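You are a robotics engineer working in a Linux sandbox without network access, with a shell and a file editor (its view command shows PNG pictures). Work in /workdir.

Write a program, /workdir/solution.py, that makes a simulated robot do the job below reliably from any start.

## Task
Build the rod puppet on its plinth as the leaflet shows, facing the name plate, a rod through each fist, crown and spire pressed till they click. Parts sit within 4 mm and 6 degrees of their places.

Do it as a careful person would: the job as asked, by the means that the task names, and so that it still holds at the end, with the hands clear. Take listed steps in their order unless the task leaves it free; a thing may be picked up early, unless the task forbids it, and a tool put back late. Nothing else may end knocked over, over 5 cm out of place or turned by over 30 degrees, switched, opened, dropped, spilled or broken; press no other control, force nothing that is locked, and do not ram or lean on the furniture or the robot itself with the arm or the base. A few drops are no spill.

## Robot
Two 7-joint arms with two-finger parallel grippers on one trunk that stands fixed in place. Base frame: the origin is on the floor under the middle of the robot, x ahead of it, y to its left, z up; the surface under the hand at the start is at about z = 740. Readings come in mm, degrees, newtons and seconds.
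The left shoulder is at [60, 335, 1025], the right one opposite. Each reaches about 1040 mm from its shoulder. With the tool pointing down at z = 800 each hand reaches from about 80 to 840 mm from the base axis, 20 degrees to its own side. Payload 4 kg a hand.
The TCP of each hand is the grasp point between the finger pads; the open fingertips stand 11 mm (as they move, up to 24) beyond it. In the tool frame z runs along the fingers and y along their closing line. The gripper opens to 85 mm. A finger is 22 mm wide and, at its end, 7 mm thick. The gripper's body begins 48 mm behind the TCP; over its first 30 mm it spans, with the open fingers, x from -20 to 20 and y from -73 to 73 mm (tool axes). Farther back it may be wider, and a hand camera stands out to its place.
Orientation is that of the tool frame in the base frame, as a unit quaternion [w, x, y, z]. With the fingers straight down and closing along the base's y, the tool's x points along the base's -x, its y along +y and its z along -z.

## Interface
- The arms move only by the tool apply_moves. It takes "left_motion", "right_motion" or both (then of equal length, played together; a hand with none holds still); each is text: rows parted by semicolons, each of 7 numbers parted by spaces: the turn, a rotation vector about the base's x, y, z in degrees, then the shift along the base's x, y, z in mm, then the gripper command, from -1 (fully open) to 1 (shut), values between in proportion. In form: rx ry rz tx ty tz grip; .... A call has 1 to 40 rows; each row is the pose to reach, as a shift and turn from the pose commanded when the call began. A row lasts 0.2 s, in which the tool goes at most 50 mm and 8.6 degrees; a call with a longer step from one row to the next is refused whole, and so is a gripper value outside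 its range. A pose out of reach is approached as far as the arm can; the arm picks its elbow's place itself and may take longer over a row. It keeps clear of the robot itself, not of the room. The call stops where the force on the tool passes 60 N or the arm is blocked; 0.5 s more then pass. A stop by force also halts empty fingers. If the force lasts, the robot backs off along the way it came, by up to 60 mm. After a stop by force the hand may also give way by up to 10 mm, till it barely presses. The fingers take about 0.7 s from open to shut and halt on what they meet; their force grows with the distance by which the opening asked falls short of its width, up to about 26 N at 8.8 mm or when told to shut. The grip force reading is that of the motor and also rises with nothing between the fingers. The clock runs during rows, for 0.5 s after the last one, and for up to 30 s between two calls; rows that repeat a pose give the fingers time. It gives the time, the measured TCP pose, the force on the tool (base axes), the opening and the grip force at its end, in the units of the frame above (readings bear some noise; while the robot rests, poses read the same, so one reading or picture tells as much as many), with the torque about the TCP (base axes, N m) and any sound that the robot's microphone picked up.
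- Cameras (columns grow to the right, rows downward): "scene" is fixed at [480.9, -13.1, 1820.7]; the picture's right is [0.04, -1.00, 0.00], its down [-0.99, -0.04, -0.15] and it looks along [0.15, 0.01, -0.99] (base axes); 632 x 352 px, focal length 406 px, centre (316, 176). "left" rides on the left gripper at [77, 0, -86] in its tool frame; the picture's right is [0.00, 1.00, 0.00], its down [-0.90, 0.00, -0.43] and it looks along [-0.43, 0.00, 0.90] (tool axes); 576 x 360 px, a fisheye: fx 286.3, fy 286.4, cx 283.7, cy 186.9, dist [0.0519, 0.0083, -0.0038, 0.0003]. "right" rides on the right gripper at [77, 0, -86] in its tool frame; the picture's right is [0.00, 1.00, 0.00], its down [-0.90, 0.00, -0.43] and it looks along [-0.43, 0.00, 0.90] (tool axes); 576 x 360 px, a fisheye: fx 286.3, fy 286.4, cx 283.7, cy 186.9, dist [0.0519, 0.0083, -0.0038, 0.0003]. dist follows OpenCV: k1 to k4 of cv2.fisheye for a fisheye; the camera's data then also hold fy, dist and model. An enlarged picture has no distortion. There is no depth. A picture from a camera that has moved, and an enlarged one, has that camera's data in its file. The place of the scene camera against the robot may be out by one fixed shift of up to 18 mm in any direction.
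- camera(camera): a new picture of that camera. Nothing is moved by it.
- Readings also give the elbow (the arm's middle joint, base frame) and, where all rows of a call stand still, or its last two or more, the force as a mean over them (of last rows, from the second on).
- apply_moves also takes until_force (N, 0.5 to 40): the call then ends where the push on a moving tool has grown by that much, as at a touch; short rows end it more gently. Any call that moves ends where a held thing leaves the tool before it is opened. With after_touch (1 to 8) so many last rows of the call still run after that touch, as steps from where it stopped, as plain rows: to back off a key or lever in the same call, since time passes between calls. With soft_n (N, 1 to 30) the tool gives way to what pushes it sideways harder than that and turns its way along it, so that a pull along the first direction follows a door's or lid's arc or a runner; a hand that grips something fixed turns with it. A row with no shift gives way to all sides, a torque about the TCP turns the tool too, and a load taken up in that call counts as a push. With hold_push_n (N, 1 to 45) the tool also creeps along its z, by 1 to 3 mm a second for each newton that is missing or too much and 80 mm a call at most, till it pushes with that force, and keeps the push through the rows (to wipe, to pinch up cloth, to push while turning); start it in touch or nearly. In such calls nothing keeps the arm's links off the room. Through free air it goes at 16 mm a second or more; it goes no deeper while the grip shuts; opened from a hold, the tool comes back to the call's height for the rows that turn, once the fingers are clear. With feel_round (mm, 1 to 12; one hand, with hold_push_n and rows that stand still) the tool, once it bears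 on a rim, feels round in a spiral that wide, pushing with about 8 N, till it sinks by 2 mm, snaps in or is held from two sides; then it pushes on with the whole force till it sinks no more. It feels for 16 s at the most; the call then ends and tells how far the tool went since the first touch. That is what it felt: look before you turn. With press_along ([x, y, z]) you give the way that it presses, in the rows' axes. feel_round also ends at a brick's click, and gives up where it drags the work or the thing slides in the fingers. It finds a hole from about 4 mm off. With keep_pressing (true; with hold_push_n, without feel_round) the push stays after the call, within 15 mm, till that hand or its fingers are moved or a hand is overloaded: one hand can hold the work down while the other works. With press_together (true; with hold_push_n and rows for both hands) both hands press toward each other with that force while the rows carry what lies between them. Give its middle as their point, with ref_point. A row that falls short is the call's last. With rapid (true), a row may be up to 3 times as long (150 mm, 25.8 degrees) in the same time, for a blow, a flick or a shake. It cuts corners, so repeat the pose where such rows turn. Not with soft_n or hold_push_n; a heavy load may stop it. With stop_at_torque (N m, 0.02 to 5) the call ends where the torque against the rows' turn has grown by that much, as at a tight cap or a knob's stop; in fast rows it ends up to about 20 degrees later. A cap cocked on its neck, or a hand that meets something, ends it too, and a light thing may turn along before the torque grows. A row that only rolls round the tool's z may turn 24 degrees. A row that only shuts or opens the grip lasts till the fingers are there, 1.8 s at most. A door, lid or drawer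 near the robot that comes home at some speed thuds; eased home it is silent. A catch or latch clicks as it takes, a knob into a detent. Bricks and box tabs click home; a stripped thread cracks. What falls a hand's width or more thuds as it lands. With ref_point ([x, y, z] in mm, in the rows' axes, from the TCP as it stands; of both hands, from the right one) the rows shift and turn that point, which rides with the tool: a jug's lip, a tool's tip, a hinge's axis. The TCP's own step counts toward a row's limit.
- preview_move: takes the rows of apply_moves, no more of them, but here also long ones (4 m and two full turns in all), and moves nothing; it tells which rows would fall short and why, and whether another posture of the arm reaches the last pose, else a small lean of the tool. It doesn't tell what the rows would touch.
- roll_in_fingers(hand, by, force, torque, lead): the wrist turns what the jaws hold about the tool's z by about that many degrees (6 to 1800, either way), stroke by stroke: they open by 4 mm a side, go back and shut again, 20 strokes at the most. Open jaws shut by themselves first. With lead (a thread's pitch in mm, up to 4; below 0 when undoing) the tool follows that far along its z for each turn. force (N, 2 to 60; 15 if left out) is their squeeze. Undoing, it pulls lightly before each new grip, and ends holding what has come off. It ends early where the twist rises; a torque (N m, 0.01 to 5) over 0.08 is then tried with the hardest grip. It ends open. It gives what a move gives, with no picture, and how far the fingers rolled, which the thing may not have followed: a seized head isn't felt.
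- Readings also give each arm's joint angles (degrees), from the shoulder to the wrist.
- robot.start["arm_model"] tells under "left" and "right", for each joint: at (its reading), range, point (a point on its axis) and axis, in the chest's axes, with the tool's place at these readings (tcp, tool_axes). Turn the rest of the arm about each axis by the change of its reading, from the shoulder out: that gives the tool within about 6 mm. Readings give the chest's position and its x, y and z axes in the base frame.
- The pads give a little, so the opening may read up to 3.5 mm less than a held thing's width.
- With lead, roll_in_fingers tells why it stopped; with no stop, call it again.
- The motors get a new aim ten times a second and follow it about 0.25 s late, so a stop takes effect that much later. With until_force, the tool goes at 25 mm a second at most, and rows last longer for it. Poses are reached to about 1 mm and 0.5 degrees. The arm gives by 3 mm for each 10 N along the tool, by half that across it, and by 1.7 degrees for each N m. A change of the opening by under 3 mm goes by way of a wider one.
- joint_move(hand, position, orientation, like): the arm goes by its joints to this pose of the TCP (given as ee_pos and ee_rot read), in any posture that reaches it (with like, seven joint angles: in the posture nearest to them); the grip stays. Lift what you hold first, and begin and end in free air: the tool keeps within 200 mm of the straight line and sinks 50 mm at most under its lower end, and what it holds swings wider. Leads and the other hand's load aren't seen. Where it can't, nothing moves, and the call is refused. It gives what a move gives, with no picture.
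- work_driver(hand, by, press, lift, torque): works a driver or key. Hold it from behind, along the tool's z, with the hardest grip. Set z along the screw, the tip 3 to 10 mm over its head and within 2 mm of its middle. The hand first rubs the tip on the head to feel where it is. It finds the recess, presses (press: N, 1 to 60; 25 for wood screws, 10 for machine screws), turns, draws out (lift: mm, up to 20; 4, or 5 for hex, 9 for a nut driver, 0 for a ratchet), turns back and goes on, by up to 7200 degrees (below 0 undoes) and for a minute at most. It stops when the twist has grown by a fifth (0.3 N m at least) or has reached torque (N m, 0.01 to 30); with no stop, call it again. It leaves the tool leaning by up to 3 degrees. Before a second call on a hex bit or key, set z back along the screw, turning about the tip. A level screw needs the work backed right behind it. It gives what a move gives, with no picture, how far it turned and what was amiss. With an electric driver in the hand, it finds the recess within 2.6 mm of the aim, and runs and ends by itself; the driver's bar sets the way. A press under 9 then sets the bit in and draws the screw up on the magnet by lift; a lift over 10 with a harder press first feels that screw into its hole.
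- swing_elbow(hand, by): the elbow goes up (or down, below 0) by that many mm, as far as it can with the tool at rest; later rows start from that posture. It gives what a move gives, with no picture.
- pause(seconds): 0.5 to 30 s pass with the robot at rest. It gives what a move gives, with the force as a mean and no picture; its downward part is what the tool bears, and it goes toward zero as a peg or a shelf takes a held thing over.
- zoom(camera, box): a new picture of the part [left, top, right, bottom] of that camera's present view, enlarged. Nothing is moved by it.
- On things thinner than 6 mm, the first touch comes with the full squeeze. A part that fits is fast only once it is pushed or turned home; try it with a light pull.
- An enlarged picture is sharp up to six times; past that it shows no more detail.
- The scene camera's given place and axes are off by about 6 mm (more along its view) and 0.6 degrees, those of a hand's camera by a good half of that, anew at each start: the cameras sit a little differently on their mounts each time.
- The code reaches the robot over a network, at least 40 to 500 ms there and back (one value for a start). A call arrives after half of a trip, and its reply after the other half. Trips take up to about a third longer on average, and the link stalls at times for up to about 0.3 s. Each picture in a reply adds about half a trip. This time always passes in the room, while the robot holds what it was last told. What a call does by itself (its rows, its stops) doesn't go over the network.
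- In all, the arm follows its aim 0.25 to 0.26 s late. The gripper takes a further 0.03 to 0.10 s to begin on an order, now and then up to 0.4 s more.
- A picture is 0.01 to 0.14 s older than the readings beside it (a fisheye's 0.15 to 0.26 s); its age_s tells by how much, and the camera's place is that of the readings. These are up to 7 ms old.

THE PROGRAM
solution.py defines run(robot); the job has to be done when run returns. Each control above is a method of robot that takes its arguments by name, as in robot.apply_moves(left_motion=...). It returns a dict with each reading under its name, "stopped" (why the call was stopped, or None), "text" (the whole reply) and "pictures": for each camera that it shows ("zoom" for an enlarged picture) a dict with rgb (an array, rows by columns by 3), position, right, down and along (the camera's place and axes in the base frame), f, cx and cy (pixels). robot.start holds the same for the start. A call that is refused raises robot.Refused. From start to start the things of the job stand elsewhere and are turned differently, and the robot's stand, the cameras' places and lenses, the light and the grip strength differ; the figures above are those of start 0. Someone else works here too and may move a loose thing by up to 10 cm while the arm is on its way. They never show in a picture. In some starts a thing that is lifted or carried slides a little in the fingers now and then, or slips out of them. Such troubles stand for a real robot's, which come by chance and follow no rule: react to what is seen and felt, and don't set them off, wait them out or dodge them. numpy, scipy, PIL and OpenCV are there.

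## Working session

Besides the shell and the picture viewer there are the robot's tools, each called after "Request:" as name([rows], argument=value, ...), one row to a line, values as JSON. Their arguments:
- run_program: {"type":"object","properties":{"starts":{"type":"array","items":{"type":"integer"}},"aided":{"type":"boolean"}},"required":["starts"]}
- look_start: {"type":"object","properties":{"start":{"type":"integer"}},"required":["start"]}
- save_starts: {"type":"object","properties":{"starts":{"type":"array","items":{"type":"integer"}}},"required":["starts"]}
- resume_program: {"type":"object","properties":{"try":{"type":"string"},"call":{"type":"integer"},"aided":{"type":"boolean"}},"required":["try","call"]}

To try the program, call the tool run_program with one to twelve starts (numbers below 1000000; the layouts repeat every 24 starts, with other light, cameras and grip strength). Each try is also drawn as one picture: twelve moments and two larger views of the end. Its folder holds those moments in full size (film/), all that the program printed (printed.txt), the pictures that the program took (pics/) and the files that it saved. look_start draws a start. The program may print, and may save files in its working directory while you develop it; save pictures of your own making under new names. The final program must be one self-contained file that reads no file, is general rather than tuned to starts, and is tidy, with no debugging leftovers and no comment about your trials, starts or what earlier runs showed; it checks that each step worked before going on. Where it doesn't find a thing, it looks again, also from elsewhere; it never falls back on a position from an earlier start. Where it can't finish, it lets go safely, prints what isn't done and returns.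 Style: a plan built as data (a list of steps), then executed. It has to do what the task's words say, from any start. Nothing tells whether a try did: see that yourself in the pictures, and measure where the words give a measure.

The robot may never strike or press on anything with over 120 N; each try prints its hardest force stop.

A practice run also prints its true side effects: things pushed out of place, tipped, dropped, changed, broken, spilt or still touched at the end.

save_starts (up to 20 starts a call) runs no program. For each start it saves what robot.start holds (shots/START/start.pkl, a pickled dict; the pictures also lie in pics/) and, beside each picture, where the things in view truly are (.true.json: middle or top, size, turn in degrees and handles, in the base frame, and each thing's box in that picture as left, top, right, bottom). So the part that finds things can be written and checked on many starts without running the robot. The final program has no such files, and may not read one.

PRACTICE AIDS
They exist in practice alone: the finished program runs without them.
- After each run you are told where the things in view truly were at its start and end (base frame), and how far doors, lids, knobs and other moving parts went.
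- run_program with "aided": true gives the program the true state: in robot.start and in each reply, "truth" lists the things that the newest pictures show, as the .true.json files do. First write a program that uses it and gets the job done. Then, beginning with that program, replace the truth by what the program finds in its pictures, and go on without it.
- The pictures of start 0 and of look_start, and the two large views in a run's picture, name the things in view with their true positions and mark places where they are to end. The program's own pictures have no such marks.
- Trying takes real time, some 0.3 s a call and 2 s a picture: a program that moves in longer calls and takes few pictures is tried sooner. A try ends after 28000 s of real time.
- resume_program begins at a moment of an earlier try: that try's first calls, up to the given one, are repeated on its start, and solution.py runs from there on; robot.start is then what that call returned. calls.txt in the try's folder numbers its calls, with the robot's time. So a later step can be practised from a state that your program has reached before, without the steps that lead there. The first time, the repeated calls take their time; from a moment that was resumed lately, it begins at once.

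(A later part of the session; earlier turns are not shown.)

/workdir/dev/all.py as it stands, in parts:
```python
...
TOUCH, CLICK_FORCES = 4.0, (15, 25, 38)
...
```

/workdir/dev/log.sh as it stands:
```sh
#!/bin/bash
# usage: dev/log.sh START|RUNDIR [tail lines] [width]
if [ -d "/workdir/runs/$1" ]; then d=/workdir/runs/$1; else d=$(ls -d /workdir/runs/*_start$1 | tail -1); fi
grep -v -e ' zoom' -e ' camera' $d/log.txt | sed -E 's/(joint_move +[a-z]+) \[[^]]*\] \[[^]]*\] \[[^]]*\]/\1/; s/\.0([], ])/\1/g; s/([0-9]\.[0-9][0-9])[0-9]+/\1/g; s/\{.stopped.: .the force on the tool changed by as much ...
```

Request:
run_program(starts=[33,29,25,27,41,44], aided=true)

```text
start 33: the program ran to its end; ended at 2189 s after 1169 calls; force stops 0; side effects: none; picture: runs/021_start33/film.png
truly, at the start (base frame, mm): puppet plinth middle [710.0, -63.0, 755.0], turned -100.0 degrees; centre rod middle [819.0, 116.0, 872.0], turned -103.0 degrees; carved skirt middle [608.0, 113.0, 787.0], turned -87.0 degrees; carved belt middle [514.0, -41.0, 747.0], turned -121.0 degrees; painted torso middle [785.0, 273.0, 790.0], turned -103.0 degrees; gilt back wing middle [853.0, 262.0, 799.0], turned -103.0 degrees; gilt collar middle [578.0, 297.0, 746.0], turned 46.0 degrees; white-faced head middle [746.0, 175.0, 793.0], turned -103.0 degrees; upper arm middle [760.0, -448.0, 795.0], turned -111.0 degrees; forearm middle [743.0, -286.0, 776.0], turned -111.0 degrees; hand rod middle [828.0, -319.0, 860.0], turned -111.0 degrees; upper arm middle [685.0, -419.0, 795.0], turned -111.0 degrees; forearm middle [721.0, -342.0, 776.0], turned -111.0 degrees; hand rod middle [805.0, -379.0, 860.0], turned -111.0 degrees; gilt crown middle [483.0, -125.0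, 760.0], turned 54.0 degrees; crown spire middle [547.0, -341.0, 756.0], turned 126.0 degrees
truly, at the end (base frame, mm): puppet plinth middle [711.0, -63.0, 755.0], turned -100.0 degrees; centre rod middle [725.0, -65.0, 857.0], turned -133.0 degrees; carved skirt middle [725.0, -66.0, 817.0], turned -99.0 degrees; carved belt middle [724.0, -66.0, 872.0], turned 147.0 degrees; painted torso middle [736.0, -66.0, 909.0], turned -97.0 degrees; gilt back wing middle [755.0, -68.0, 958.0], turned -97.0 degrees; gilt collar middle [725.0, -65.0, 944.0], turned -12.0 degrees; white-faced head middle [578.0, 179.0, 764.0], turned -21.0 degrees; upper arm middle [732.0, -15.0, 915.0], turned 83.0 degrees; forearm middle [688.0, -131.0, 898.0], turned -97.0 degrees; hand rod middle [666.0, -129.0, 848.0], turned -109.0 degrees; upper arm middle [719.0, -114.0, 915.0], turned -97.0 degrees; forearm middle [706.0, 9.0, 897.0], turned -97.0 degrees; hand rod middle [685.0, 12.0, 848.0], turned -69.0 degrees; gilt crown middle [594.0, 218.0, 762.0], turned -15.0 degrees; crown spire middle [547.0, -341.0, 756.0], turned 126.0 degrees
left forearm: the spire isn't where it was
crown: the crown isn't home
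crown: the crown isn't home
crown: the crown isn't home
crown: the head can't be made out
Stopped, as the crown couldn't be fitted.  Not done: crown, spire

start 29: the program ran to its end; ended at 2476 s after 1147 calls; force stops 0; side effects: pup crown is still touched; picture: runs/021_start29/film.png
truly, at the start (base frame, mm): puppet plinth middle [702.0, -53.0, 755.0], turned -99.0 degrees; centre rod middle [870.0, 156.0, 872.0], turned -70.0 degrees; carved skirt middle [524.0, 12.0, 787.0], turned 140.0 degrees; carved belt middle [663.0, 141.0, 747.0], turned 129.0 degrees; painted torso middle [755.0, 268.0, 790.0], turned -70.0 degrees; gilt back wing middle [819.0, 297.0, 799.0], turned -70.0 degrees; gilt collar middle [545.0, 281.0, 746.0], turned 39.0 degrees; white-faced head middle [778.0, 164.0, 793.0], turned -70.0 degrees; upper arm middle [691.0, -486.0, 748.0], turned -129.0 degrees; forearm middle [688.0, -251.0, 776.0], turned -117.0 degrees; hand rod middle [769.0, -293.0, 860.0], turned -118.0 degrees; upper arm middle [616.0, -377.0, 795.0], turned -117.0 degrees; forearm middle [660.0, -305.0, 776.0], turned -117.0 degrees; hand rod middle [739.0, -351.0, 860.0], turned -118.0 degrees; gilt crown middle [464.0, -177.0, 760.0], turned -110.0 degrees; crown spire middle [564.0, -215.0, 756.0], turned 147.0 degrees
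truly, at the end (base frame, mm): puppet plinth middle [702.0, -53.0, 755.0], turned -99.0 degrees; centre rod middle [717.0, -56.0, 857.0], turned -89.0 degrees; carved skirt middle [717.0, -56.0, 817.0], turned -177.0 degrees; carved belt middle [717.0, -56.0, 872.0], turned 154.0 degrees; painted torso middle [728.0, -58.0, 909.0], turned -99.0 degrees; gilt back wing middle [747.0, -60.0, 958.0], turned -98.0 degrees; gilt collar middle [718.0, -56.0, 944.0], turned -83.0 degrees; white-faced head middle [534.0, -427.0, 1033.0], turned 92.0 degrees; upper arm middle [725.0, -7.0, 915.0], turned 81.0 degrees; forearm middle [679.0, -122.0, 897.0], turned -98.0 degrees; hand rod middle [679.0, 21.0, 848.0], turned -114.0 degrees; upper arm middle [711.0, -105.0, 915.0], turned -99.0 degrees; forearm middle [700.0, 18.0, 898.0], turned -99.0 degrees; hand rod middle [658.0, -119.0, 848.0], turned -99.0 degrees; gilt crown middle [498.0, -435.0, 1054.0], turned -66.0 degrees; crown spire middle [564.0, -215.0, 756.0], turned 147.0 degrees
right upper arm: the right upper arm wasn't found
right upper arm: neither hand can fit the right upper arm as it is held
crown: the crown isn't home
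crown: the crown isn't home
crown: the crown isn't home
crown: the head can't be made out
Stopped, as the crown couldn't be fitted.  Not done: crown, spire

start 25: the program ran to its end; ended at 1358 s after 649 calls; force stops 0; side effects: none; picture: runs/021_start25/film.png
truly, at the start (base frame, mm): puppet plinth middle [667.0, -22.0, 755.0], turned -89.0 degrees; centre rod middle [809.0, 135.0, 872.0], turned -121.0 degrees; carved skirt middle [618.0, 377.0, 787.0], turned 175.0 degrees; carved belt middle [705.0, 329.0, 747.0], turned -147.0 degrees; painted torso middle [824.0, 295.0, 790.0], turned -121.0 degrees; gilt back wing middle [886.0, 264.0, 799.0], turned -121.0 degrees; gilt collar middle [520.0, 133.0, 746.0], turned 43.0 degrees; white-faced head middle [757.0, 212.0, 793.0], turned -121.0 degrees; upper arm middle [589.0, -469.0, 760.0], turned 144.0 degrees; forearm middle [662.0, -272.0, 776.0], turned -113.0 degrees; hand rod middle [746.0, -307.0, 860.0], turned -113.0 degrees; upper arm middle [597.0, -425.0, 768.0], turned -139.0 degrees; forearm middle [639.0, -327.0, 776.0], turned -113.0 degrees; hand rod middle [721.0, -367.0, 860.0], turned -113.0 degrees; gilt crown middle [464.0, -155.0, 760.0], turned 19.0 degrees; crown spire middle [591.0, -160.0, 756.0], turned -94.0 degrees
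truly, at the end (base frame, mm): puppet plinth middle [667.0, -22.0, 755.0], turned -89.0 degrees; centre rod middle [681.0, -22.0, 857.0], turned -146.0 degrees; carved skirt middle [681.0, -22.0, 817.0], turned 94.0 degrees; carved belt middle [682.0, -22.0, 872.0], turned 170.0 degrees; painted torso middle [692.0, -22.0, 909.0], turned -89.0 degrees; gilt back wing middle [711.0, -21.0, 958.0], turned -89.0 degrees; gilt collar middle [681.0, -22.0, 944.0], turned -25.0 degrees; white-faced head middle [758.0, 215.0, 793.0], turned -123.0 degrees; upper arm middle [589.0, -469.0, 760.0], turned 144.0 degrees; forearm middle [662.0, -272.0, 776.0], turned -113.0 degrees; hand rod middle [746.0, -307.0, 860.0], turned -113.0 degrees; upper arm middle [597.0, -425.0, 768.0], turned -139.0 degrees; forearm middle [639.0, -327.0, 776.0], turned -113.0 degrees; hand rod middle [721.0, -367.0, 860.0], turned -113.0 degrees; gilt crown middle [464.0, -155.0, 760.0], turned 19.0 degrees; crown spire middle [591.0, -160.0, 756.0], turned -94.0 degrees
left upper arm: the left upper arm wasn't found
left upper arm: no hand can get at the left upper arm
left upper arm: no hand can get at the left upper arm
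left upper arm: no hand can get at the left upper arm
Stopped, as the left upper arm couldn't be fitted.  Not done: left upper arm, right upper arm, left forearm, right forearm, left hand rod, right hand rod, head, crown, spire

start 27: the program ran to its end; ended at 2543 s after 1218 calls; force stops 0; side effects: none; picture: runs/021_start27/film.png
truly, at the start (base frame, mm): puppet plinth middle [694.0, -38.0, 755.0], turned -75.0 degrees; centre rod middle [830.0, 120.0, 872.0], turned -106.0 degrees; carved skirt middle [568.0, 133.0, 787.0], turned 25.0 degrees; carved belt middle [592.0, 284.0, 747.0], turned -115.0 degrees; painted torso middle [802.0, 278.0, 790.0], turned -106.0 degrees; gilt back wing middle [870.0, 265.0, 799.0], turned -106.0 degrees; gilt collar middle [524.0, 208.0, 746.0], turned 48.0 degrees; white-faced head middle [760.0, 181.0, 793.0], turned -106.0 degrees; upper arm middle [730.0, -460.0, 766.0], turned 45.0 degrees; forearm middle [666.0, -272.0, 776.0], turned -91.0 degrees; hand rod middle [757.0, -274.0, 860.0], turned -91.0 degrees; upper arm middle [649.0, -424.0, 792.0], turned -126.0 degrees; forearm middle [665.0, -332.0, 776.0], turned -91.0 degrees; hand rod middle [756.0, -339.0, 860.0], turned -91.0 degrees; gilt crown middle [478.0, -7.0, 760.0], turned -38.0 degrees; crown spire middle [542.0, -458.0, 756.0], turned -62.0 degrees
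truly, at the end (base frame, mm): puppet plinth middle [695.0, -38.0, 755.0], turned -75.0 degrees; centre rod middle [709.0, -34.0, 857.0], turned -132.0 degrees; carved skirt middle [709.0, -34.0, 817.0], turned 41.0 degrees; carved belt middle [709.0, -33.0, 872.0], turned -93.0 degrees; painted torso middle [719.0, -30.0, 909.0], turned -76.0 degrees; gilt back wing middle [738.0, -26.0, 958.0], turned -77.0 degrees; gilt collar middle [709.0, -33.0, 944.0], turned -4.0 degrees; white-faced head middle [596.0, 479.0, 764.0], turned -175.0 degrees; upper arm middle [698.0, 15.0, 915.0], turned 104.0 degrees; forearm middle [665.0, 29.0, 897.0], turned -77.0 degrees; hand rod middle [677.0, -114.0, 848.0], turned -77.0 degrees; upper arm middle [721.0, -81.0, 915.0], turned -76.0 degrees; forearm middle [698.0, -108.0, 898.0], turned -76.0 degrees; hand rod middle [643.0, 23.0, 848.0], turned -15.0 degrees; gilt crown middle [601.0, 436.0, 761.0], turned -177.0 degrees; crown spire middle [542.0, -458.0, 756.0], turned -62.0 degrees
left forearm: the left forearm slipped out of the fingers
right forearm: the right forearm isn't where it was
crown: the crown isn't home
crown: the crown isn't home
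crown: the crown isn't home
crown: the head can't be made out
Stopped, as the crown couldn't be fitted.  Not done: crown, spire

start 41: the program ran to its end; ended at 719 s after 312 calls; force stops 0; side effects: pup wing is still touched; picture: runs/021_start41/film.png
truly, at the start (base frame, mm): puppet plinth middle [665.0, -60.0, 755.0], turned 64.0 degrees; centre rod middle [818.0, 166.0, 872.0], turned -74.0 degrees; carved skirt middle [537.0, 52.0, 787.0], turned -137.0 degrees; carved belt middle [607.0, 101.0, 747.0], turned 103.0 degrees; painted torso middle [712.0, 286.0, 790.0], turned -74.0 degrees; gilt back wing middle [777.0, 311.0, 799.0], turned -74.0 degrees; gilt collar middle [581.0, 178.0, 746.0], turned 136.0 degrees; white-faced head middle [727.0, 181.0, 793.0], turned -74.0 degrees; upper arm middle [725.0, -407.0, 768.0], turned -31.0 degrees; forearm middle [658.0, -311.0, 776.0], turned -90.0 degrees; hand rod middle [750.0, -310.0, 860.0], turned -90.0 degrees; upper arm middle [730.0, -469.0, 768.0], turned 148.0 degrees; forearm middle [633.0, -369.0, 766.0], turned -146.0 degrees; hand rod middle [750.0, -375.0, 860.0], turned -90.0 degrees; gilt crown middle [484.0, -283.0, 760.0], turned 75.0 degrees; crown spire middle [539.0, -160.0, 756.0], turned -123.0 degrees
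truly, at the end (base frame, mm): puppet plinth middle [665.0, -60.0, 755.0], turned 64.0 degrees; centre rod middle [653.0, -53.0, 857.0], turned -104.0 degrees; carved skirt middle [653.0, -54.0, 817.0], turned -161.0 degrees; carved belt middle [652.0, -53.0, 872.0], turned 61.0 degrees; painted torso middle [643.0, -48.0, 909.0], turned 65.0 degrees; gilt back wing middle [528.0, 353.0, 1052.0], turned -35.0 degrees; gilt collar middle [581.0, 178.0, 746.0], turned 136.0 degrees; white-faced head middle [726.0, 182.0, 793.0], turned -74.0 degrees; upper arm middle [725.0, -407.0, 768.0], turned -31.0 degrees; forearm middle [658.0, -311.0, 776.0], turned -90.0 degrees; hand rod middle [750.0, -310.0, 860.0], turned -90.0 degrees; upper arm middle [730.0, -469.0, 768.0], turned 148.0 degrees; forearm middle [633.0, -369.0, 766.0], turned -146.0 degrees; hand rod middle [750.0, -375.0, 860.0], turned -90.0 degrees; gilt crown middle [484.0, -283.0, 760.0], turned 75.0 degrees; crown spire middle [539.0, -160.0, 756.0], turned -123.0 degrees
wing: neither hand can fit the wing as it is held
wing: the left hand finds no clear way
wing: neither hand can fit the wing as it is held
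wing: the left hand finds no clear way
Stopped, as the wing couldn't be fitted.  Not done: wing, collar, left upper arm, right upper arm, left forearm, right forearm, left hand rod, right hand rod, head, crown, spire

start 44: the program ran to its end; ended at 724 s after 318 calls; force stops 0; side effects: none; picture: runs/021_start44/film.png
truly, at the start (base frame, mm): puppet plinth middle [709.0, -65.0, 755.0], turned -98.0 degrees; centre rod middle [887.0, 165.0, 872.0], turned -73.0 degrees; carved skirt middle [580.0, 104.0, 787.0], turned -146.0 degrees; carved belt middle [549.0, 9.0, 747.0], turned -168.0 degrees; painted torso middle [779.0, 284.0, 790.0], turned -73.0 degrees; gilt back wing middle [844.0, 309.0, 799.0], turned -73.0 degrees; gilt collar middle [525.0, 160.0, 746.0], turned -60.0 degrees; white-faced head middle [795.0, 179.0, 793.0], turned -73.0 degrees; upper arm middle [729.0, -416.0, 795.0], turned -91.0 degrees; forearm middle [657.0, -270.0, 776.0], turned -91.0 degrees; hand rod middle [748.0, -271.0, 860.0], turned -91.0 degrees; upper arm middle [565.0, -433.0, 748.0], turned -36.0 degrees; forearm middle [656.0, -330.0, 776.0], turned -91.0 degrees; hand rod middle [747.0, -336.0, 860.0], turned -91.0 degrees; gilt crown middle [475.0, -212.0, 760.0], turned 148.0 degrees; crown spire middle [513.0, -148.0, 756.0], turned 43.0 degrees
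truly, at the end (base frame, mm): puppet plinth middle [709.0, -65.0, 755.0], turned -98.0 degrees; centre rod middle [724.0, -67.0, 857.0], turned -113.0 degrees; carved skirt middle [631.0, 164.0, 787.0], turned -132.0 degrees; carved belt middle [549.0, 9.0, 747.0], turned -168.0 degrees; painted torso middle [779.0, 284.0, 790.0], turned -73.0 degrees; gilt back wing middle [844.0, 309.0, 799.0], turned -73.0 degrees; gilt collar middle [525.0, 160.0, 746.0], turned -60.0 degrees; white-faced head middle [795.0, 180.0, 793.0], turned -73.0 degrees; upper arm middle [729.0, -416.0, 795.0], turned -91.0 degrees; forearm middle [657.0, -270.0, 776.0], turned -91.0 degrees; hand rod middle [748.0, -271.0, 860.0], turned -91.0 degrees; upper arm middle [565.0, -433.0, 748.0], turned -36.0 degrees; forearm middle [656.0, -330.0, 776.0], turned -91.0 degrees; hand rod middle [747.0, -336.0, 860.0], turned -91.0 degrees; gilt crown middle [475.0, -212.0, 760.0], turned 148.0 degrees; crown spire middle [513.0, -148.0, 756.0], turned 43.0 degrees
skirt: the skirt has turned in the fingers
skirt: the fingers didn't close on the skirt
skirt: the fingers didn't close on the skirt
skirt: the skirt has turned in the fingers
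Stopped, as the skirt couldn't be fitted.  Not done: skirt, belt, torso, wing, collar, left upper arm, right upper arm, left forearm, right forearm, left hand rod, right hand rod, head, crown, spire
```

```bash
cd /workdir; dev/log.sh 33 2000 260 | awk '/===== 12/{p=1} p' | grep -v -e ' jm ' | head -120
```

```text
 # ===== 12 head call 838 sim 1565 real 1961 cpu 484 mem 464
839 1569s mv R 2r 0 0 0 0 0 0 -1 -> [634.8,22.8,990.1] [0.3,-0.5,0.4] 85.1 
 # > pickings head
 # > watch right
842 1578s pause 0.5 -> [0.3,-1.2,-1.1] [-0.1,0.4,-0.3] 
848 1586s pause 0.5 -> [0.5,0.1,0.7] [0.8,0.8,0] 
 # look 65: head m=0.82 L=718 d=[-1. -0.6 0.8] r=[0.3 0. 0.2] E=[0.2 -0.4 1.5] yaw+0 tilt 1/0
 # grasp at [0. -4. 46.] z=[0. 0.87 -0.5 ] y=[1. 0. -0.] w=39.2; world z=[0.82 -0.27 -0.51]
 # > grip left head
851 1588s mv L 6r 0.3 0 0.2 19.5 -7.6 -11.9 -0.2 -> [717.7,190.2,828] [0.8,1.3,0.4] 49.1 
852 1590s mv L 9r 0 0 0 26.2 -8.5 -16.3 -0.2 5 -> [744.1,182.1,811.8] [-0.5,-0.6,0.7] 49.1 
853 1592s mv L 6r 0 0 0 6.1 -3.2 -4.1 -0.2 5 -> [751,177.8,807.7] [-0.1,-0.2,0] 49.1 
854 1594s mv L 2r 0 0 0 0 0 0 1 -> [751,177.9,808.1] [-0.2,-0.3,-0.2] 38.9 
855 1597s mv L 12r 0 0 0 0 0 65 1 -> [749.8,177.5,872.5] [-0.5,1.1,0.2] 38.9 
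 # > fit_part head left
 # > watch right
 # > enter head left centre rod
 # > sight head left centre rod
859 1608s pause 0.5 -> [-0.3,0.2,0.6] [0.6,0.7,0.4] 
 # SLID [0.3 -0.7 0.1] 2 deg
 # look 66: head m=0.84 L=1233 d=[0.4 0.3 -0.5] r=[0. -0.4 0.2] E=[0.6 -0. 1.3] yaw+0 tilt 1/1
 # look 66: centre rod m=0.81 L=97 d=[0.1 0.8 0. ] r=[-0.4 0.1 -0. ] E=[0.2 1. -0.3] tilt 1/0
 # < sight cpu 5
 # doubt 1.36
864 1616s mv L 10r -1 0 -0.6 -0.9 2.1 -25.3 1 4 -> [721.1,-62.1,1027.1] [-0.4,0.3,-0.7] 38.9 
 # > sight head left centre rod
865 1617s pause 0.5 -> [-0.3,0.1,0.1] [-0.4,-0.1,0.3] 
 # look 67: head m=0.80 L=1211 d=[-0.4 0.1 -0.1] r=[-0.1 0.4 -0.1] E=[0.8 -0. 1.3] yaw0 tilt 0/1
 # look 67: centre rod m=0.78 L=97 d=[0.2 -0.3 -0. ] r=[0.1 0.1 0. ] E=[0.2 0.8 -0.2] tilt 0/0
 # doubt 1.23
 # > watch right
 # < watch cpu 10
 # > sight head left centre rod
873 1640s pause 0.5 -> [0.7,0.1,-0.8] [-0.2,-1,0.4] 
 # look 68: head m=0.84 L=2405 d=[0.1 0.1 -0.2] r=[0.1 -0.1 0.1] E=[0.7 -0.2 1.1] yaw0 tilt 0/1
 # look 68: centre rod m=0.70 L=203 d=[-0.1 -0.5 0. ] r=[0.2 -0. -0.1] E=[0. 0.4 -0.1] tilt 0/0
 # < sight cpu 4
 # doubt 0.19
878 1646s mv L 5r -0.4 -0.2 -0.1 -0.2 -1.7 -6.3 1 4 -> [720,-63.6,1021.1] [-0.1,0,-0.3] 38.9 
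879 1648s mv L 5r 0.1 -0.6 -0.1 0.3 -0.1 -3 1 4 -> [719.8,-63.9,1017.8] [-0.2,-0.1,0.2] 38.9 
880 1649s pause 0.5 -> [0.4,1.3,0.5] [0.4,-0.2,-0.4] 
881 1651s mv L 16r -0.1 0.1 -0.1 0.4 0 -7.8 1 4 -> [720.5,-64.8,1016.9] [0,0.1,0.7] 38.9 {'stopped': "stopped in row 9 (left hand): the force on the tool changed by as much as was asked; the commanded pose now lies on the row's line,as far along as the tool go
882 1652s pause 0.5 -> [-0.5,0.5,0.7] [0.7,-0.4,-0.7] 
883 1653s mv L 2r 0 0 0 -0.4 -0.4 0.5 1 -> [721,-64,1016.9] [-0.3,0.6,0.4] 38.9 
884 1656s mv L 14r 0.1 0.3 0.3 -0.3 -0.1 -6.7 1 4 -> [720.6,-65.2,1016.9] [0.2,0.9,1.9] 38.9 {'stopped': "stopped in row 11 (left hand): the force on the tool changed by as much as was asked; the commanded pose now lies on the row's line,as far along as the to
885 1657s pause 0.5 -> [0.8,0.2,1] [-0.2,-0.2,-0.4] 
886 1658s mv L 2r 0 0 0 0.2 -0.6 0.5 1 -> [720.6,-65.2,1016.9] [0,0.6,1.3] 38.9 
887 1660s mv L 14r 0.2 0.2 0.3 -0.3 0.1 -6.8 1 4 -> [720.6,-65.6,1016.8] [-0.5,0,1.4] 38.9 {'stopped': "stopped in row 9 (left hand): the force on the tool changed by as much as was asked; the commanded pose now lies on the row's line,as far along as the tool 
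888 1661s pause 0.5 -> [0.1,0.3,0.7] [0.3,0,0.1] 
889 1662s mv L 2r 0 0 0 -0.2 -0.6 0.5 1 -> [719.9,-64.9,1016.9] [0,-0.4,-0.5] 38.9 
890 1664s mv L 14r -0.2 -0.2 -0.2 0 -0.2 -6.7 1 4 -> [720.2,-65.9,1016.8] [0.4,0.1,1.1] 38.9 {'stopped': "stopped in row 7 (left hand): the force on the tool changed by as much as was asked; the commanded pose now lies on the row's line,as far along as the too
891 1665s pause 0.5 -> [0.4,0.1,0.2] [0.4,-0.7,0.2] 
892 1666s mv L 2r 0 0 0 0 -0.6 0.5 1 -> [721.2,-66.4,1017.5] [-0.6,0.1,0.1] 38.9 
893 1668s mv L 14r 0 0.2 -0.2 -0.5 0.1 -7 1 4 -> [720.1,-65.1,1016.7] [0,-0.5,1.5] 38.9 {'stopped': "stopped in row 9 (left hand): the force on the tool changed by as much as was asked; the commanded pose now lies on the row's line,as far along as the tool got
894 1670s pause 0.5 -> [0.3,0.5,0] [-0.5,-0.3,0.5] 
895 1670s mv L 2r 0 0 0 -0.1 -0.6 0.5 1 -> [720.3,-66.5,1017] [0.7,0.1,-0.1] 38.9 
896 1672s mv L 14r 0 0 0 -0.4 0 -6.9 1 4 -> [720.8,-66.9,1017] [-0.1,1.3,1.5] 38.9 {'stopped': "stopped in row 6 (left hand): the force on the tool changed by as much as was asked; the commanded pose now lies on the row's line,as far along as the tool got",'st
897 1673s pause 0.5 -> [-0.2,0.1,0.2] [0.5,-0.2,0] 
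898 1674s mv L 2r 0 0 0 -0.3 -0.5 0.5 1 -> [720.8,-66.9,1017] [0.3,-0.6,-0.2] 38.9 
899 1676s mv L 4r 0 0 0 0.1 3.2 3.9 1 -> [720.8,-64.9,1022.3] [-0.8,0.8,0.5] 38.9 
 # > sight head left centre rod
900 1677s pause 0.5 -> [0.5,0,-1.1] [-0.4,-0.2,-1] 
 # SLID [0.2 -0.3 0.7] 0 deg
 # look 69: head m=0.90 L=1167 d=[0. 0.1 -0.6] r=[-0. 0.1 -0.1] E=[0.8 -0. 0.9] yaw0 tilt 0/1
 # look 69: centre rod m=0.83 L=98 d=[0.9 -1.4 0.1] r=[0.7 0.5 -0.2] E=[1. -0.4 0.1] tilt 1/0
 # < sight cpu 6
 # doubt 2.38
 # > watch right
 # < watch cpu 10
 # > sight head left centre rod
908 1704s pause 0.5 -> [-0.2,0.3,0.8] [-0.2,0.3,0.3] 
 # look 70: head m=0.86 L=2398 d=[0.3 -0. -0.2] r=[0. -0. 0.3] E=[1. -0.1 0.8] yaw+0 tilt 0/1
 # look 70: centre rod m=0.78 L=172 d=[-1.6 0.7 0.6] r=[-0.4 -0.8 -0.1] E=[-0.2 -0.1 0.7] tilt 0/0
 # doubt 0.21
913 1708s mv L 3r -0.1 -0.1 -0.2 -1.5 -1.3 0.4 1 4 -> [718.4,-66,1023.4] [0.4,-0.4,-0.7] 38.9 
914 1710s mv L 5r -0.1 -0.1 -0.2 0.4 0.1 -3.7 1 4 -> [720.5,-64.6,1019.1] [0,0.4,0] 38.9 
915 1711s pause 0.5 -> [0.3,0.3,-0.6] [-0.2,0,0.1] 
916 1714s mv L 16r 0 -0.2 0.4 -0.7 -0.6 -8 1 4 -> [719.7,-66.3,1016.9] [0.2,-0.2,-0.1] 38.9 {'stopped': "stopped in row 12 (left hand): the force on the tool changed by as much as was asked; the commanded pose now lies on the row's line,as far along as the too
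917 1715s pause 0.5 -> [-0.6,0.7,1.4] [0.1,-0.2,-0.2] 
918 1716s mv L 2r 0 0 0 -0.5 0.2 0.5 1 -> [718.4,-65.4,1017.6] [0.7,0.1,0.3] 38.9 
919 1719s mv L 14r 0 0.1 0.4 -0.2 -0.3 -6.9 1 4 -> [718.9,-66,1010.5] [-0.3,-0.8,-1.2] 38.9 
 # < enter cpu 40
920 1720s mv L 3r 0 0 -0.1 1.8 1.2 -5.7 1 4 -> [721,-65.2,1004] [0.3,-0.3,-0.4] 38.9 
 # > settle head left
921 1724s mv L 16r 0 0 -0.1 -0.2 0.3 -10.5 1 4 -> [720.3,-64.4,997.8] [-0.4,-0.5,0.5] 38.9 {'stopped': "stopped in row 15 (left hand): the force on the tool changed by as much as was asked; the commanded pose now lies on the row's line,as far along as the tool
922 1725s mv L 3r 0 0 0 0 0 0 -0.2 -> [720.3,-64.4,997.8] [0.1,0.9,0.2] 49 
923 1727s mv L 7r 0 0 0 -21.4 4.6 12 -0.2 8 -> [699,-59.6,1010.4] [0.1,-0.4,-0.2] 49 
924 1729s mv L 4r 0 0 0 -34.3 7.3 19.2 -0.2 -> [665,-51.6,1029] [-0.9,-0.3,-0.5] 49 
 # < fit_part cpu 42
 # > check head
925 1730s pause 0.5 -> [0.4,0.1,-0.9] [0.9,0.3,-0.7] 
 # look 71: head m=0.82 L=1384 d=[0. -0.8 0.6] r=[-0.1 0.5 -1. ] E=[-0.4 -0.4 1.1] yaw-1 tilt 0/0
 # look 71: centre rod m=0.04 L=7 d=[-1.6 -0.3 -0. ] r=[0.2 -0.8 0. ] E=[-1.9 -0.4 -0. ] tilt 1/0
 # look 71: plinth m=0.76 L=1173 d=[-0.5 1. -0.1] r=[0. 0. 0.] E=[0.1 0.8 -0.1] yaw0 tilt 0/0
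 # ===== 13 crown call 929 sim 1730 real 2153 cpu 533 mem 464
930 1734s mv L 2r 0 0 0 0 0 0 -1 -> [665.2,-51.7,1029.1] [0.4,0.7,-0.2] 85.2 
 # > pickings crown
 # > watch left
933 1745s pause 0.5 -> [0.9,1,0] [0.1,0.9,-0.8] 
938 1750s pause 0.5 -> [0.3,0.7,0.7] [-0.4,-0.3,0.8] 
 # look 72: crown m=0.80 L=416 d=[0.3 -2.4 -0.2] r=[0.6 0.8 0.1] E=[0.3 -2.4 -0.4] tilt 1/0
 # grasp at [9. -2. 31.] z=[-0.48 0.13 -0.87] y=[-0.26 -0.97 -0. ] w=41.1; world z=[-0.37 0.35 -0.86]
 # > grip right crown
941 1752s mv R 6r 0.6 0.8 0.1 -8.1 5.8 -22.4 -0.2 -> [505.6,-147.9,803.7] [0.5,0.1,0.1] 51.1 
942 1754s mv R 8r 0 0 0 -11.9 11.3 -27.5 -0.2 5 -> [492,-136.6,777.6] [-0.3,0.1,-0.7] 51.1 
943 1756s mv R 5r 0 0 0 -2 2.9 -7 -0.2 5 -> [490.1,-133.5,771.1] [-0.4,0.6,0] 51.1 
944 1757s mv R 2r 0 0 0 0 0 0 1 -> [490.3,-133.5,771.7] [0.5,-0.6,0.3] 39.4 
945 1760s mv R 12r 0 0 0 0 0 65 1 -> [491.3,-132.7,834.8] [0,0,0.5] 39.4 
 # > fit_part crown right
 # > watch left
 # > enter crown right head
 # > sight crown right head
949 1769s pause 0.5 -> [-0.7,0.5,-0.3] [0,-0.5,0.3] 
 # look 73: crown m=0.67 L=703 d=[0.7 1.4 0.4] r=[1.8 -0. -0.6] E=[-0.3 0. 0.5] tilt 2/2
 # look 73: head m=0.77 L=1233 d=[-0.1 -1.5 0.4] r=[0.6 1.5 1.1] E=[-0.5 -0.1 0.3] yaw+0 tilt 2/0
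 # < sight cpu 6
 # doubt 0.29
954 1778s mv R 10r -1.5 0.2 0 0.6 -3.2 -25.9 1 4 -> [721.7,-74.9,1060.5] [0.2,0.4,0.2] 39.4 
 # > sight crown right head
955 1779s pause 0.5 -> [0.1,-0.2,0.5] [0.1,0.1,-0.1] 
```

View /workdir/runs/021_start33/film.png

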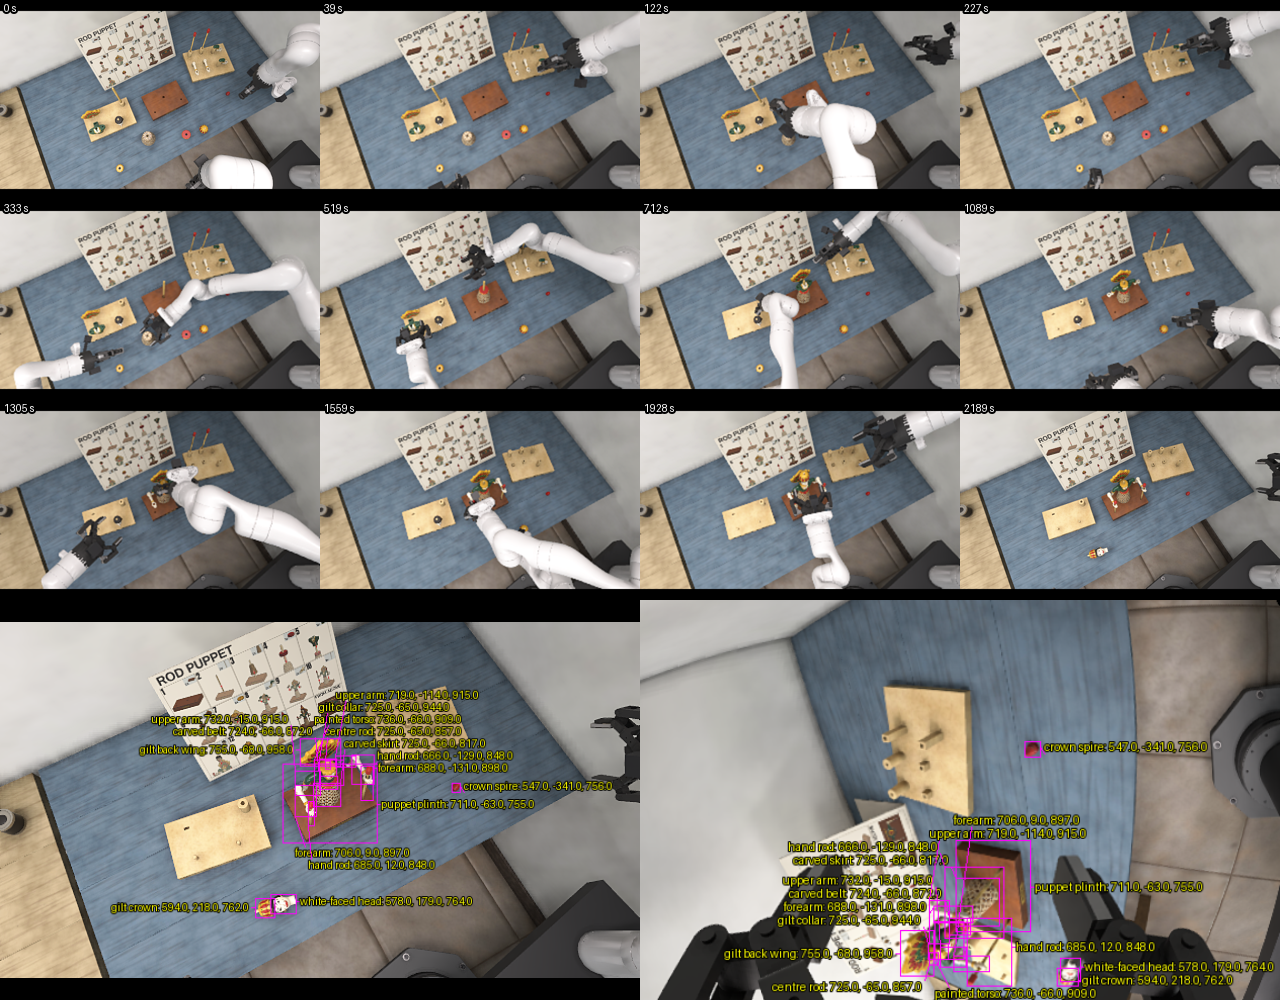

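```bash
cd /workdir; dev/log.sh 33 2000 330 | awk '/===== 13/{p=1} p' | grep -v -e ' jm ' | sed -n '24,75p' | sed -E "s/\{'stopped': \"stopped in row ([0-9]+)[^\"]*\"/{STOP row \1/; s/\{'stopped': \"stopped in row ([0-9]+).*/{STOP row \1/"; grep -c -i click runs/021_start*/log.txt; grep -i -m3 click runs/021_start33/calls.txt | cut -c1-300
```

```text
954 1778s mv R 10r -1.5 0.2 0 0.6 -3.2 -25.9 1 4 -> [721.7,-74.9,1060.5] [0.2,0.4,0.2] 39.4 
 # > sight crown right head
955 1779s pause 0.5 -> [0.1,-0.2,0.5] [0.1,0.1,-0.1] 
 # look 74: crown m=0.64 L=661 d=[0.2 0.2 0.4] r=[-0.9 -0.8 0.3] E=[0.1 -0.3 0.9] tilt 1/3
 # look 74: head m=0.73 L=1113 d=[-0.3 -0.4 0.1] r=[0.9 -0.2 -0.4] E=[-0.2 0.2 0. ] yaw0 tilt 2/0
 # doubt 0.23
960 1783s mv R 6r 0.7 0.5 0 -0.3 -0.8 -8.1 1 4 -> [720.3,-75.9,1052.3] [-0.6,-0.2,-0.6] 39.4 
961 1784s mv R 5r 0.2 0.4 0 0.4 0 -3.2 1 4 -> [721.1,-76.1,1048.5] [0.3,-0.1,-0.4] 39.4 
962 1786s pause 0.5 -> [0.5,0.3,-0.1] [-0.7,-0.3,0.4] 
963 1788s mv R 12r -0.2 -0.1 -0.1 0 0.1 -5.8 1 4 -> [719.9,-76.8,1043] [0.4,-0.6,0.3] 39.4 
 # < enter cpu 8
 # > settle crown right
 # > press crown right
964 1793s mv R 18r -0.2 -0.1 0 0.6 0.5 -13.5 1 15 -> [720.2,-74.6,1038] [-0.4,-0.2,9.3] 39.4 {'heard': 'snap'}
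965 1795s mv R 7r 0 0 0 -1.2 1 10.8 1 -> [719.7,-74.3,1039] [-0.3,-0.9,-0.5] 39.4 
966 1800s mv R 21r 0.1 -0.3 0 1.5 -1.6 -15.3 1 25 -> [720.8,-75,1037.9] [-1.9,0.3,13.1] 39.6 
967 1802s mv R 9r 0 0 0 -0.9 1.2 15.2 1 -> [721.5,-75,1038.9] [-0.6,-0.5,-1] 39.6 
968 1808s mv R 27r 0.3 0.1 0 0.2 -1.3 -20.6 1 38 -> [721.5,-74.4,1037.7] [-3.4,-0.7,19.6] 39.6 
969 1811s mv R 12r 0 0 0 0.5 1.9 20.4 1 -> [721.2,-74.7,1038.2] [-0.3,0.7,0.9] 39.6 
970 1812s mv R 3r 0 0 0 0 0 0 -0.2 -> [721.2,-74.7,1038.1] [0.6,-0.1,0.1] 49.3 
971 1814s mv R 7r 0 0 0 -5 -10.9 21.9 -0.2 8 -> [716.5,-85.2,1061.8] [-0.5,0.3,0.7] 49.3 
972 1816s mv R 4r 0 0 0 -8.1 -17.5 35.1 -0.2 -> [707.7,-103.2,1095.9] [-0.5,-0.1,-0.1] 49.3 
 # < fit_part cpu 9
 # > check crown
973 1817s pause 0.5 -> [-0.5,-0.5,0] [0.6,0.7,-0.3] 
 # look 75: crown m=0.87 L=830 d=[0.9 -0.7 -0.5] r=[1.6 0.2 -0.3] E=[-0.5 0.4 1.1] tilt 2/0
 # look 75: head m=0.73 L=710 d=[0.3 0.7 0.2] r=[-0.7 -0.1 -0.5] E=[-0.8 0.6 0.1] yaw+0 tilt 2/0
 # > adjust crown
 # > watch right
978 1824s mv R 2r 0 0 0 0 0 0 -1 -> [707.6,-102.9,1095.8] [-0.6,-0.1,0.5] 85.3 
980 1828s pause 0.5 -> [0,1.2,0.2] [-0.7,-0.2,-0.5] 
986 1836s pause 0.5 -> [0.6,0.8,0.8] [-0.4,-0.1,-0.1] 
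 # look 76: crown m=0.85 L=413 d=[1.5 0.5 -1.1] r=[-1.4 0.6 0. ] E=[0.9 0.9 -0. ] tilt 1/0
 # grasp at [-3. -11. 7.] z=[0.25 0.93 -0.26] y=[0.97 -0.26 -0. ] w=42.0; world z=[0.87 -0.42 -0.27]
 # > grip left crown
989 1838s mv L 6r -1.4 0.6 0 23.2 -9.9 -8 -0.2 -> [683.5,-43,1025.4] [0.7,-0.9,-0.3] 52.2 
990 1840s mv L 8r 0 0 0 27.8 -13.4 -8.6 -0.2 5 -> [711.1,-57.8,1014.5] [-0.2,-0.6,0.2] 52.2 
991 1842s mv L 5r 0 0 0 6.4 -2.3 -1.8 -0.2 5 -> [717.1,-59.3,1012.3] [1.2,-0.2,-0.8] 52.2 
992 1844s mv L 2r 0 0 0 0 0 0 1 -> [717,-59.3,1012.6] [0.3,-1.1,0.8] 41.4 
993 1845s pause 0.5 -> [-0.4,0.3,-0.2] [0.1,0.7,-0.2] 
994 1846s mv L 2r 0 0 0 -0.1 0.1 -0.1 1 6 -> [717.1,-59.3,1012.6] [-0.1,-0.9,0.1] 41.4 
 # > settle crown left
 # > press crown left
995 1848s mv L 11r 0 0 0 -0.1 0 -7.5 1 15 -> [717.3,-59.4,1012.2] [-1.7,0.5,6.1] 41.4 
996 1850s mv L 6r 0 0 0 0.5 -0.4 8.8 1 -> [718.1,-59.3,1013.9] [-0.7,-0.2,0.2] 41.4 
997 1854s mv L 19r -0.1 -0.1 0.1 -0.9 0.2 -13.6 1 25 -> [717.4,-59.4,1012] [-1.2,0.4,11.7] 41.4 
998 1857s mv L 8r 0 0 0 1 -0.2 13.4 1 -> [717.5,-59,1012.6] [0.2,0,0.9] 41.4 
999 1862s mv L 24r 0 0 0 -0.8 0 -18.3 1 38 -> [718.1,-61.1,1011.3] [-1.8,1,15] 41.4 
1000 1865s mv L 10r 0 0 0 1.5 -1.7 17.6 1 -> [718.6,-60.8,1014.9] [0.2,0.8,0.1] 41.4 
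1001 1868s mv L 3r 0 0 0 0 0 0 -0.2 -> [718.5,-60.7,1014.2] [0.1,-0.1,-0.1] 51.5 
1002 1869s mv L 7r 0 0 0 -21.7 10.4 6.6 -0.2 8 -> [696,-50.9,1021.4] [0.1,-0.9,0.1] 51.5 
1003 1871s mv L 4r 0 0 0 -34.8 16.7 10.6 -0.2 -> [661.6,-35.4,1030.5] [0.7,-0.2,0.7] 51.5 
runs/021_start25/log.txt:0
runs/021_start27/log.txt:0
runs/021_start29/log.txt:0
runs/021_start33/log.txt:0
runs/021_start41/log.txt:0
runs/021_start44/log.txt:0
```

```bash
cd /workdir; cat > dev/log.sh <<'E'
#!/bin/bash
# usage: dev/log.sh START|RUNDIR step[-step] [width] : the log of these steps
if [ -d "/workdir/runs/$1" ]; then d=/workdir/runs/$1; else d=$(ls -d /workdir/runs/*_start$1 | tail -1); fi
a=${2%-*}; b=${2#*-}
awk -v a=$a -v b=$b '/=====/{k=($3=="end")?k:$3} k>=a&&k<=b' $d/log.txt | grep -v -e ' zoom' -e ' camera' -e ' pause' -e '# < ' -e '> sight' ${JM:--e joint_move} | sed -E 's/(joint_move +[a-z]+) \[[^]]*\] \[[^]]*\] \[[^]]*\]/\1/; s/\.0([], ])/\1/g; s/([0-9]\.[0-9][0-9])[0-9]+/\1/g; s/\{.stopped.: "stopped in row ([0-9]+) [^:]*: the force on the tool changed[^}]*\}/TOUCH \1/; s/apply_moves/mv/; s/joint_move/jm/; s/, /,/g; s/ +/ /g; s/\[ /[/g; s/-0 /0 /g; s/\. / /g; s/\.\]/]/g; s/^ # //' | cut -c1-${3:-170}
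E
dev/log.sh 44 1 | head -75
```

```text
===== 1 skirt call 132 sim 283 real 374 cpu 92 mem 425
133 288s mv L 2r 0 0 0 0 0 0 -1 -> [717,-12,912.3] [0.1,-0.2,1.2] 85.3 
> pickings skirt
> watch right
look 5: skirt m=0.95 L=705 d=[-0.8 0.4 -0.5] r=[0.1 -0 -0.4] E=[0 0.5 0.7] tilt 0/0
grasp at [-1 -1 56] z=[0.61 0.61 -0.5 ] y=[0.71 -0.71 -0 ] w=55.4; world z=[-0.36 -0.79 -0.5 ]
> grip left skirt
143 326s mv L 6r 0.1 0 -0.4 -9.5 -19.5 -13 -0.5 -> [594.7,137.6,815.7] [1.4,0.4,0] 66.2 
144 328s mv L 9r 0 0 0 -11.6 -25.1 -16.1 -0.5 5 -> [582.4,112.5,799.9] [0.3,0.3,0.5] 66.2 
145 330s mv L 6r 0 0 0 -1.9 -6.9 -4 -0.5 5 -> [581.3,104.9,796.3] [-0.7,-0.7,-0.8] 66.2 
146 331s mv L 2r 0 0 0 0 0 0 1 -> [581.3,105.1,796.5] [-0.2,-0.2,0.7] 55.4 
147 334s mv L 12r 0 0 0 0 0 65 1 -> [582.5,105.8,861.5] [0.3,0.7,-0.9] 55.4 
> fit_part skirt left
> watch right
> enter skirt left centre rod
SLID [-1.3 1.9 -30 ] 17 deg
look 6: skirt m=0.67 L=1178 d=[-0.4 -0.8 -0.4] r=[-0.3 1.4 -1.1] E=[-2.8 1.8 -30.1] tilt 17/0
look 6: centre rod m=0.95 L=465 d=[0.7 1.5 -0.1] r=[-0.8 0.4 -0 ] E=[0.3 2.4 0.1] tilt 1/0
doubt 2.16
!! enter Trouble the skirt has turned in the fingers
156 358s mv L 2r 0 0 0 0 0 0 1 10 -> [724.3,-65.8,1063.6] [-0.5,0.1,-0.6] 55.2 
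> hand_over skirt left
look 7: skirt m=0.56 L=628 d=[2.1 3.9 2.2] r=[4.2 -4 2.3] E=[14.4 8.3 -24.9] tilt 19/26
grasp at [-0 -0 30] z=[-0 -0.97 -0.26] y=[-1 0 0] w=62.6; world z=[-0.21 0.88 -0.43]
> grip right skirt
163 385s mv R 6r 4.1 -3.9 2.2 -1.7 25.5 -11.4 -0.7 -> [592,-29.7,1116.4] [0.2,0.2,0.7] 73.3 
164 387s mv R 9r 0 0 0 -6.8 28.1 -13.7 -0.7 5 -> [584.7,-0.6,1101.1] [-0.7,0.5,-0.4] 73.3 
165 389s mv R 5r 0 0 0 -1.7 6.6 -1.6 -0.7 5 -> [582.7,5.7,1100.8] [-0.1,-0.1,-0.4] 73.3 
166 390s mv R 2r 0 0 0 0 0 0 1 -> [582.5,5.4,1100.8] [0.1,-0.8,0.3] 66.7 
167 392s mv R 4r 0 0 0 0 0 0 -0.8 -> [582.5,5.4,1100.8] [-0.2,1.6,-0.4] 77 
168 394s mv R 6r 0 0 0 8.5 -34.7 15.3 -0.8 -> [591.4,-30,1116.8] [-0.4,-1.3,0.2] 77 
!! grip Lost the fingers didn't close on the skirt
169 395s mv R 2r 0 0 0 0 0 0 -1 -> [591.5,-30.1,1116.7] [0.7,-0.1,-0.8] 85 
surveyed; missing: ['wing']
> hand_over skirt left
look 8: skirt m=0.61 L=671 d=[1 7.8 -0 ] r=[9.6 -1.3 -0 ] E=[-0.4 6.5 -29.7] tilt 16/14
grasp at [-0 -0 30] z=[-0.68 -0.68 -0.26] y=[-0.71 0.71 0 ] w=62.6; world z=[0.07 0.86 -0.51]
> grip right skirt
235 550s mv R 6r 9.7 -1.3 0.1 3 26.2 -23.2 -0.7 -> [555.5,-35.2,1115] [0,-0.9,0.5] 73.3 
236 552s mv R 9r 0 0 0 2.4 27.4 -16.4 -0.7 5 -> [557.2,-8.1,1098.9] [0.6,0.1,0.2] 73.3 
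237 555s mv R 6r 0 0 0 1.1 7.1 -4.5 -0.7 5 -> [560,-1.1,1093.7] [1.2,-2.1,0.7] 73.3 
238 556s mv R 2r 0 0 0 0 0 0 1 -> [559.9,-1,1093.8] [1.1,-2.6,-0.5] 66.8 
239 558s mv R 4r 0 0 0 0 0 0 -0.8 -> [559.7,-0.9,1093.9] [1.5,-2.5,-0.3] 77.1 
240 560s mv R 7r 0 0 0 -3.5 -34.5 20.9 -0.8 -> [554,-35.3,1114.9] [0.1,-0.1,-0.1] 77.1 
!! grip Lost the fingers didn't close on the skirt
241 561s mv R 2r 0 0 0 0 0 0 -1 -> [554.1,-35.4,1115] [-0.6,0.7,0.8] 84.9 
surveyed; missing: ['wing','collar']
> fit_part skirt left
> watch right
> enter skirt left centre rod
look 9: skirt m=0.65 L=1013 d=[1.3 -6.7 0.2] r=[-8.4 -1.7 0.5] E=[0.3 7.3 -26.8] tilt 9/3
look 9: centre rod m=0.90 L=325 d=[-0.4 -0.4 0 ] r=[0.3 -0.1 0.2] E=[-0 1.1 0.6] tilt 1/0
look 9: plinth m=0.69 L=325 d=[1 0 -0.1] r=[0 0 -0] E=[1.5 -0.3 0.6] yaw0 tilt 0/0
doubt 2.38
!! enter Trouble the skirt has turned in the fingers
309 701s mv L 2r 0 0 0 0 0 0 1 10 -> [724.9,-80.9,1091.3] [0.2,1.4,-2] 55.2 
> set_down left
313 711s mv L 10r 0 0 0 0 0 -33 1 4 -> [625.9,148.3,834.5] [0.6,0.3,-0.3] 55.2 
314 716s mv L 21r 0 0 0 0 0 -20 1 4 -> [626.4,149.1,813.6] [0.2,0.2,-1.1] 55.2 
315 717s mv L 3r 0 0 0 0 0 0 -0.5 -> [626.5,148.9,814.1] [-0.1,-0.4,-0.4] 65.9 
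316 719s mv L 7r 0 0 0 4.5 18.7 16 -0.5 8 -> [631,167.7,830.8] [-0.7,0.1,-0.3] 65.9 
317 720s mv L 4r 0 0 0 7.1 29.9 25.6 -0.5 -> [637.8,197.1,855.8] [0,-0.3,0.2] 65.6 
===== end call 318 sim 724 real 930 cpu 236 mem 425
```

```bash
cd /workdir; python3 dev/v.py 021_start44 6 after
```

```text
(no output)
```

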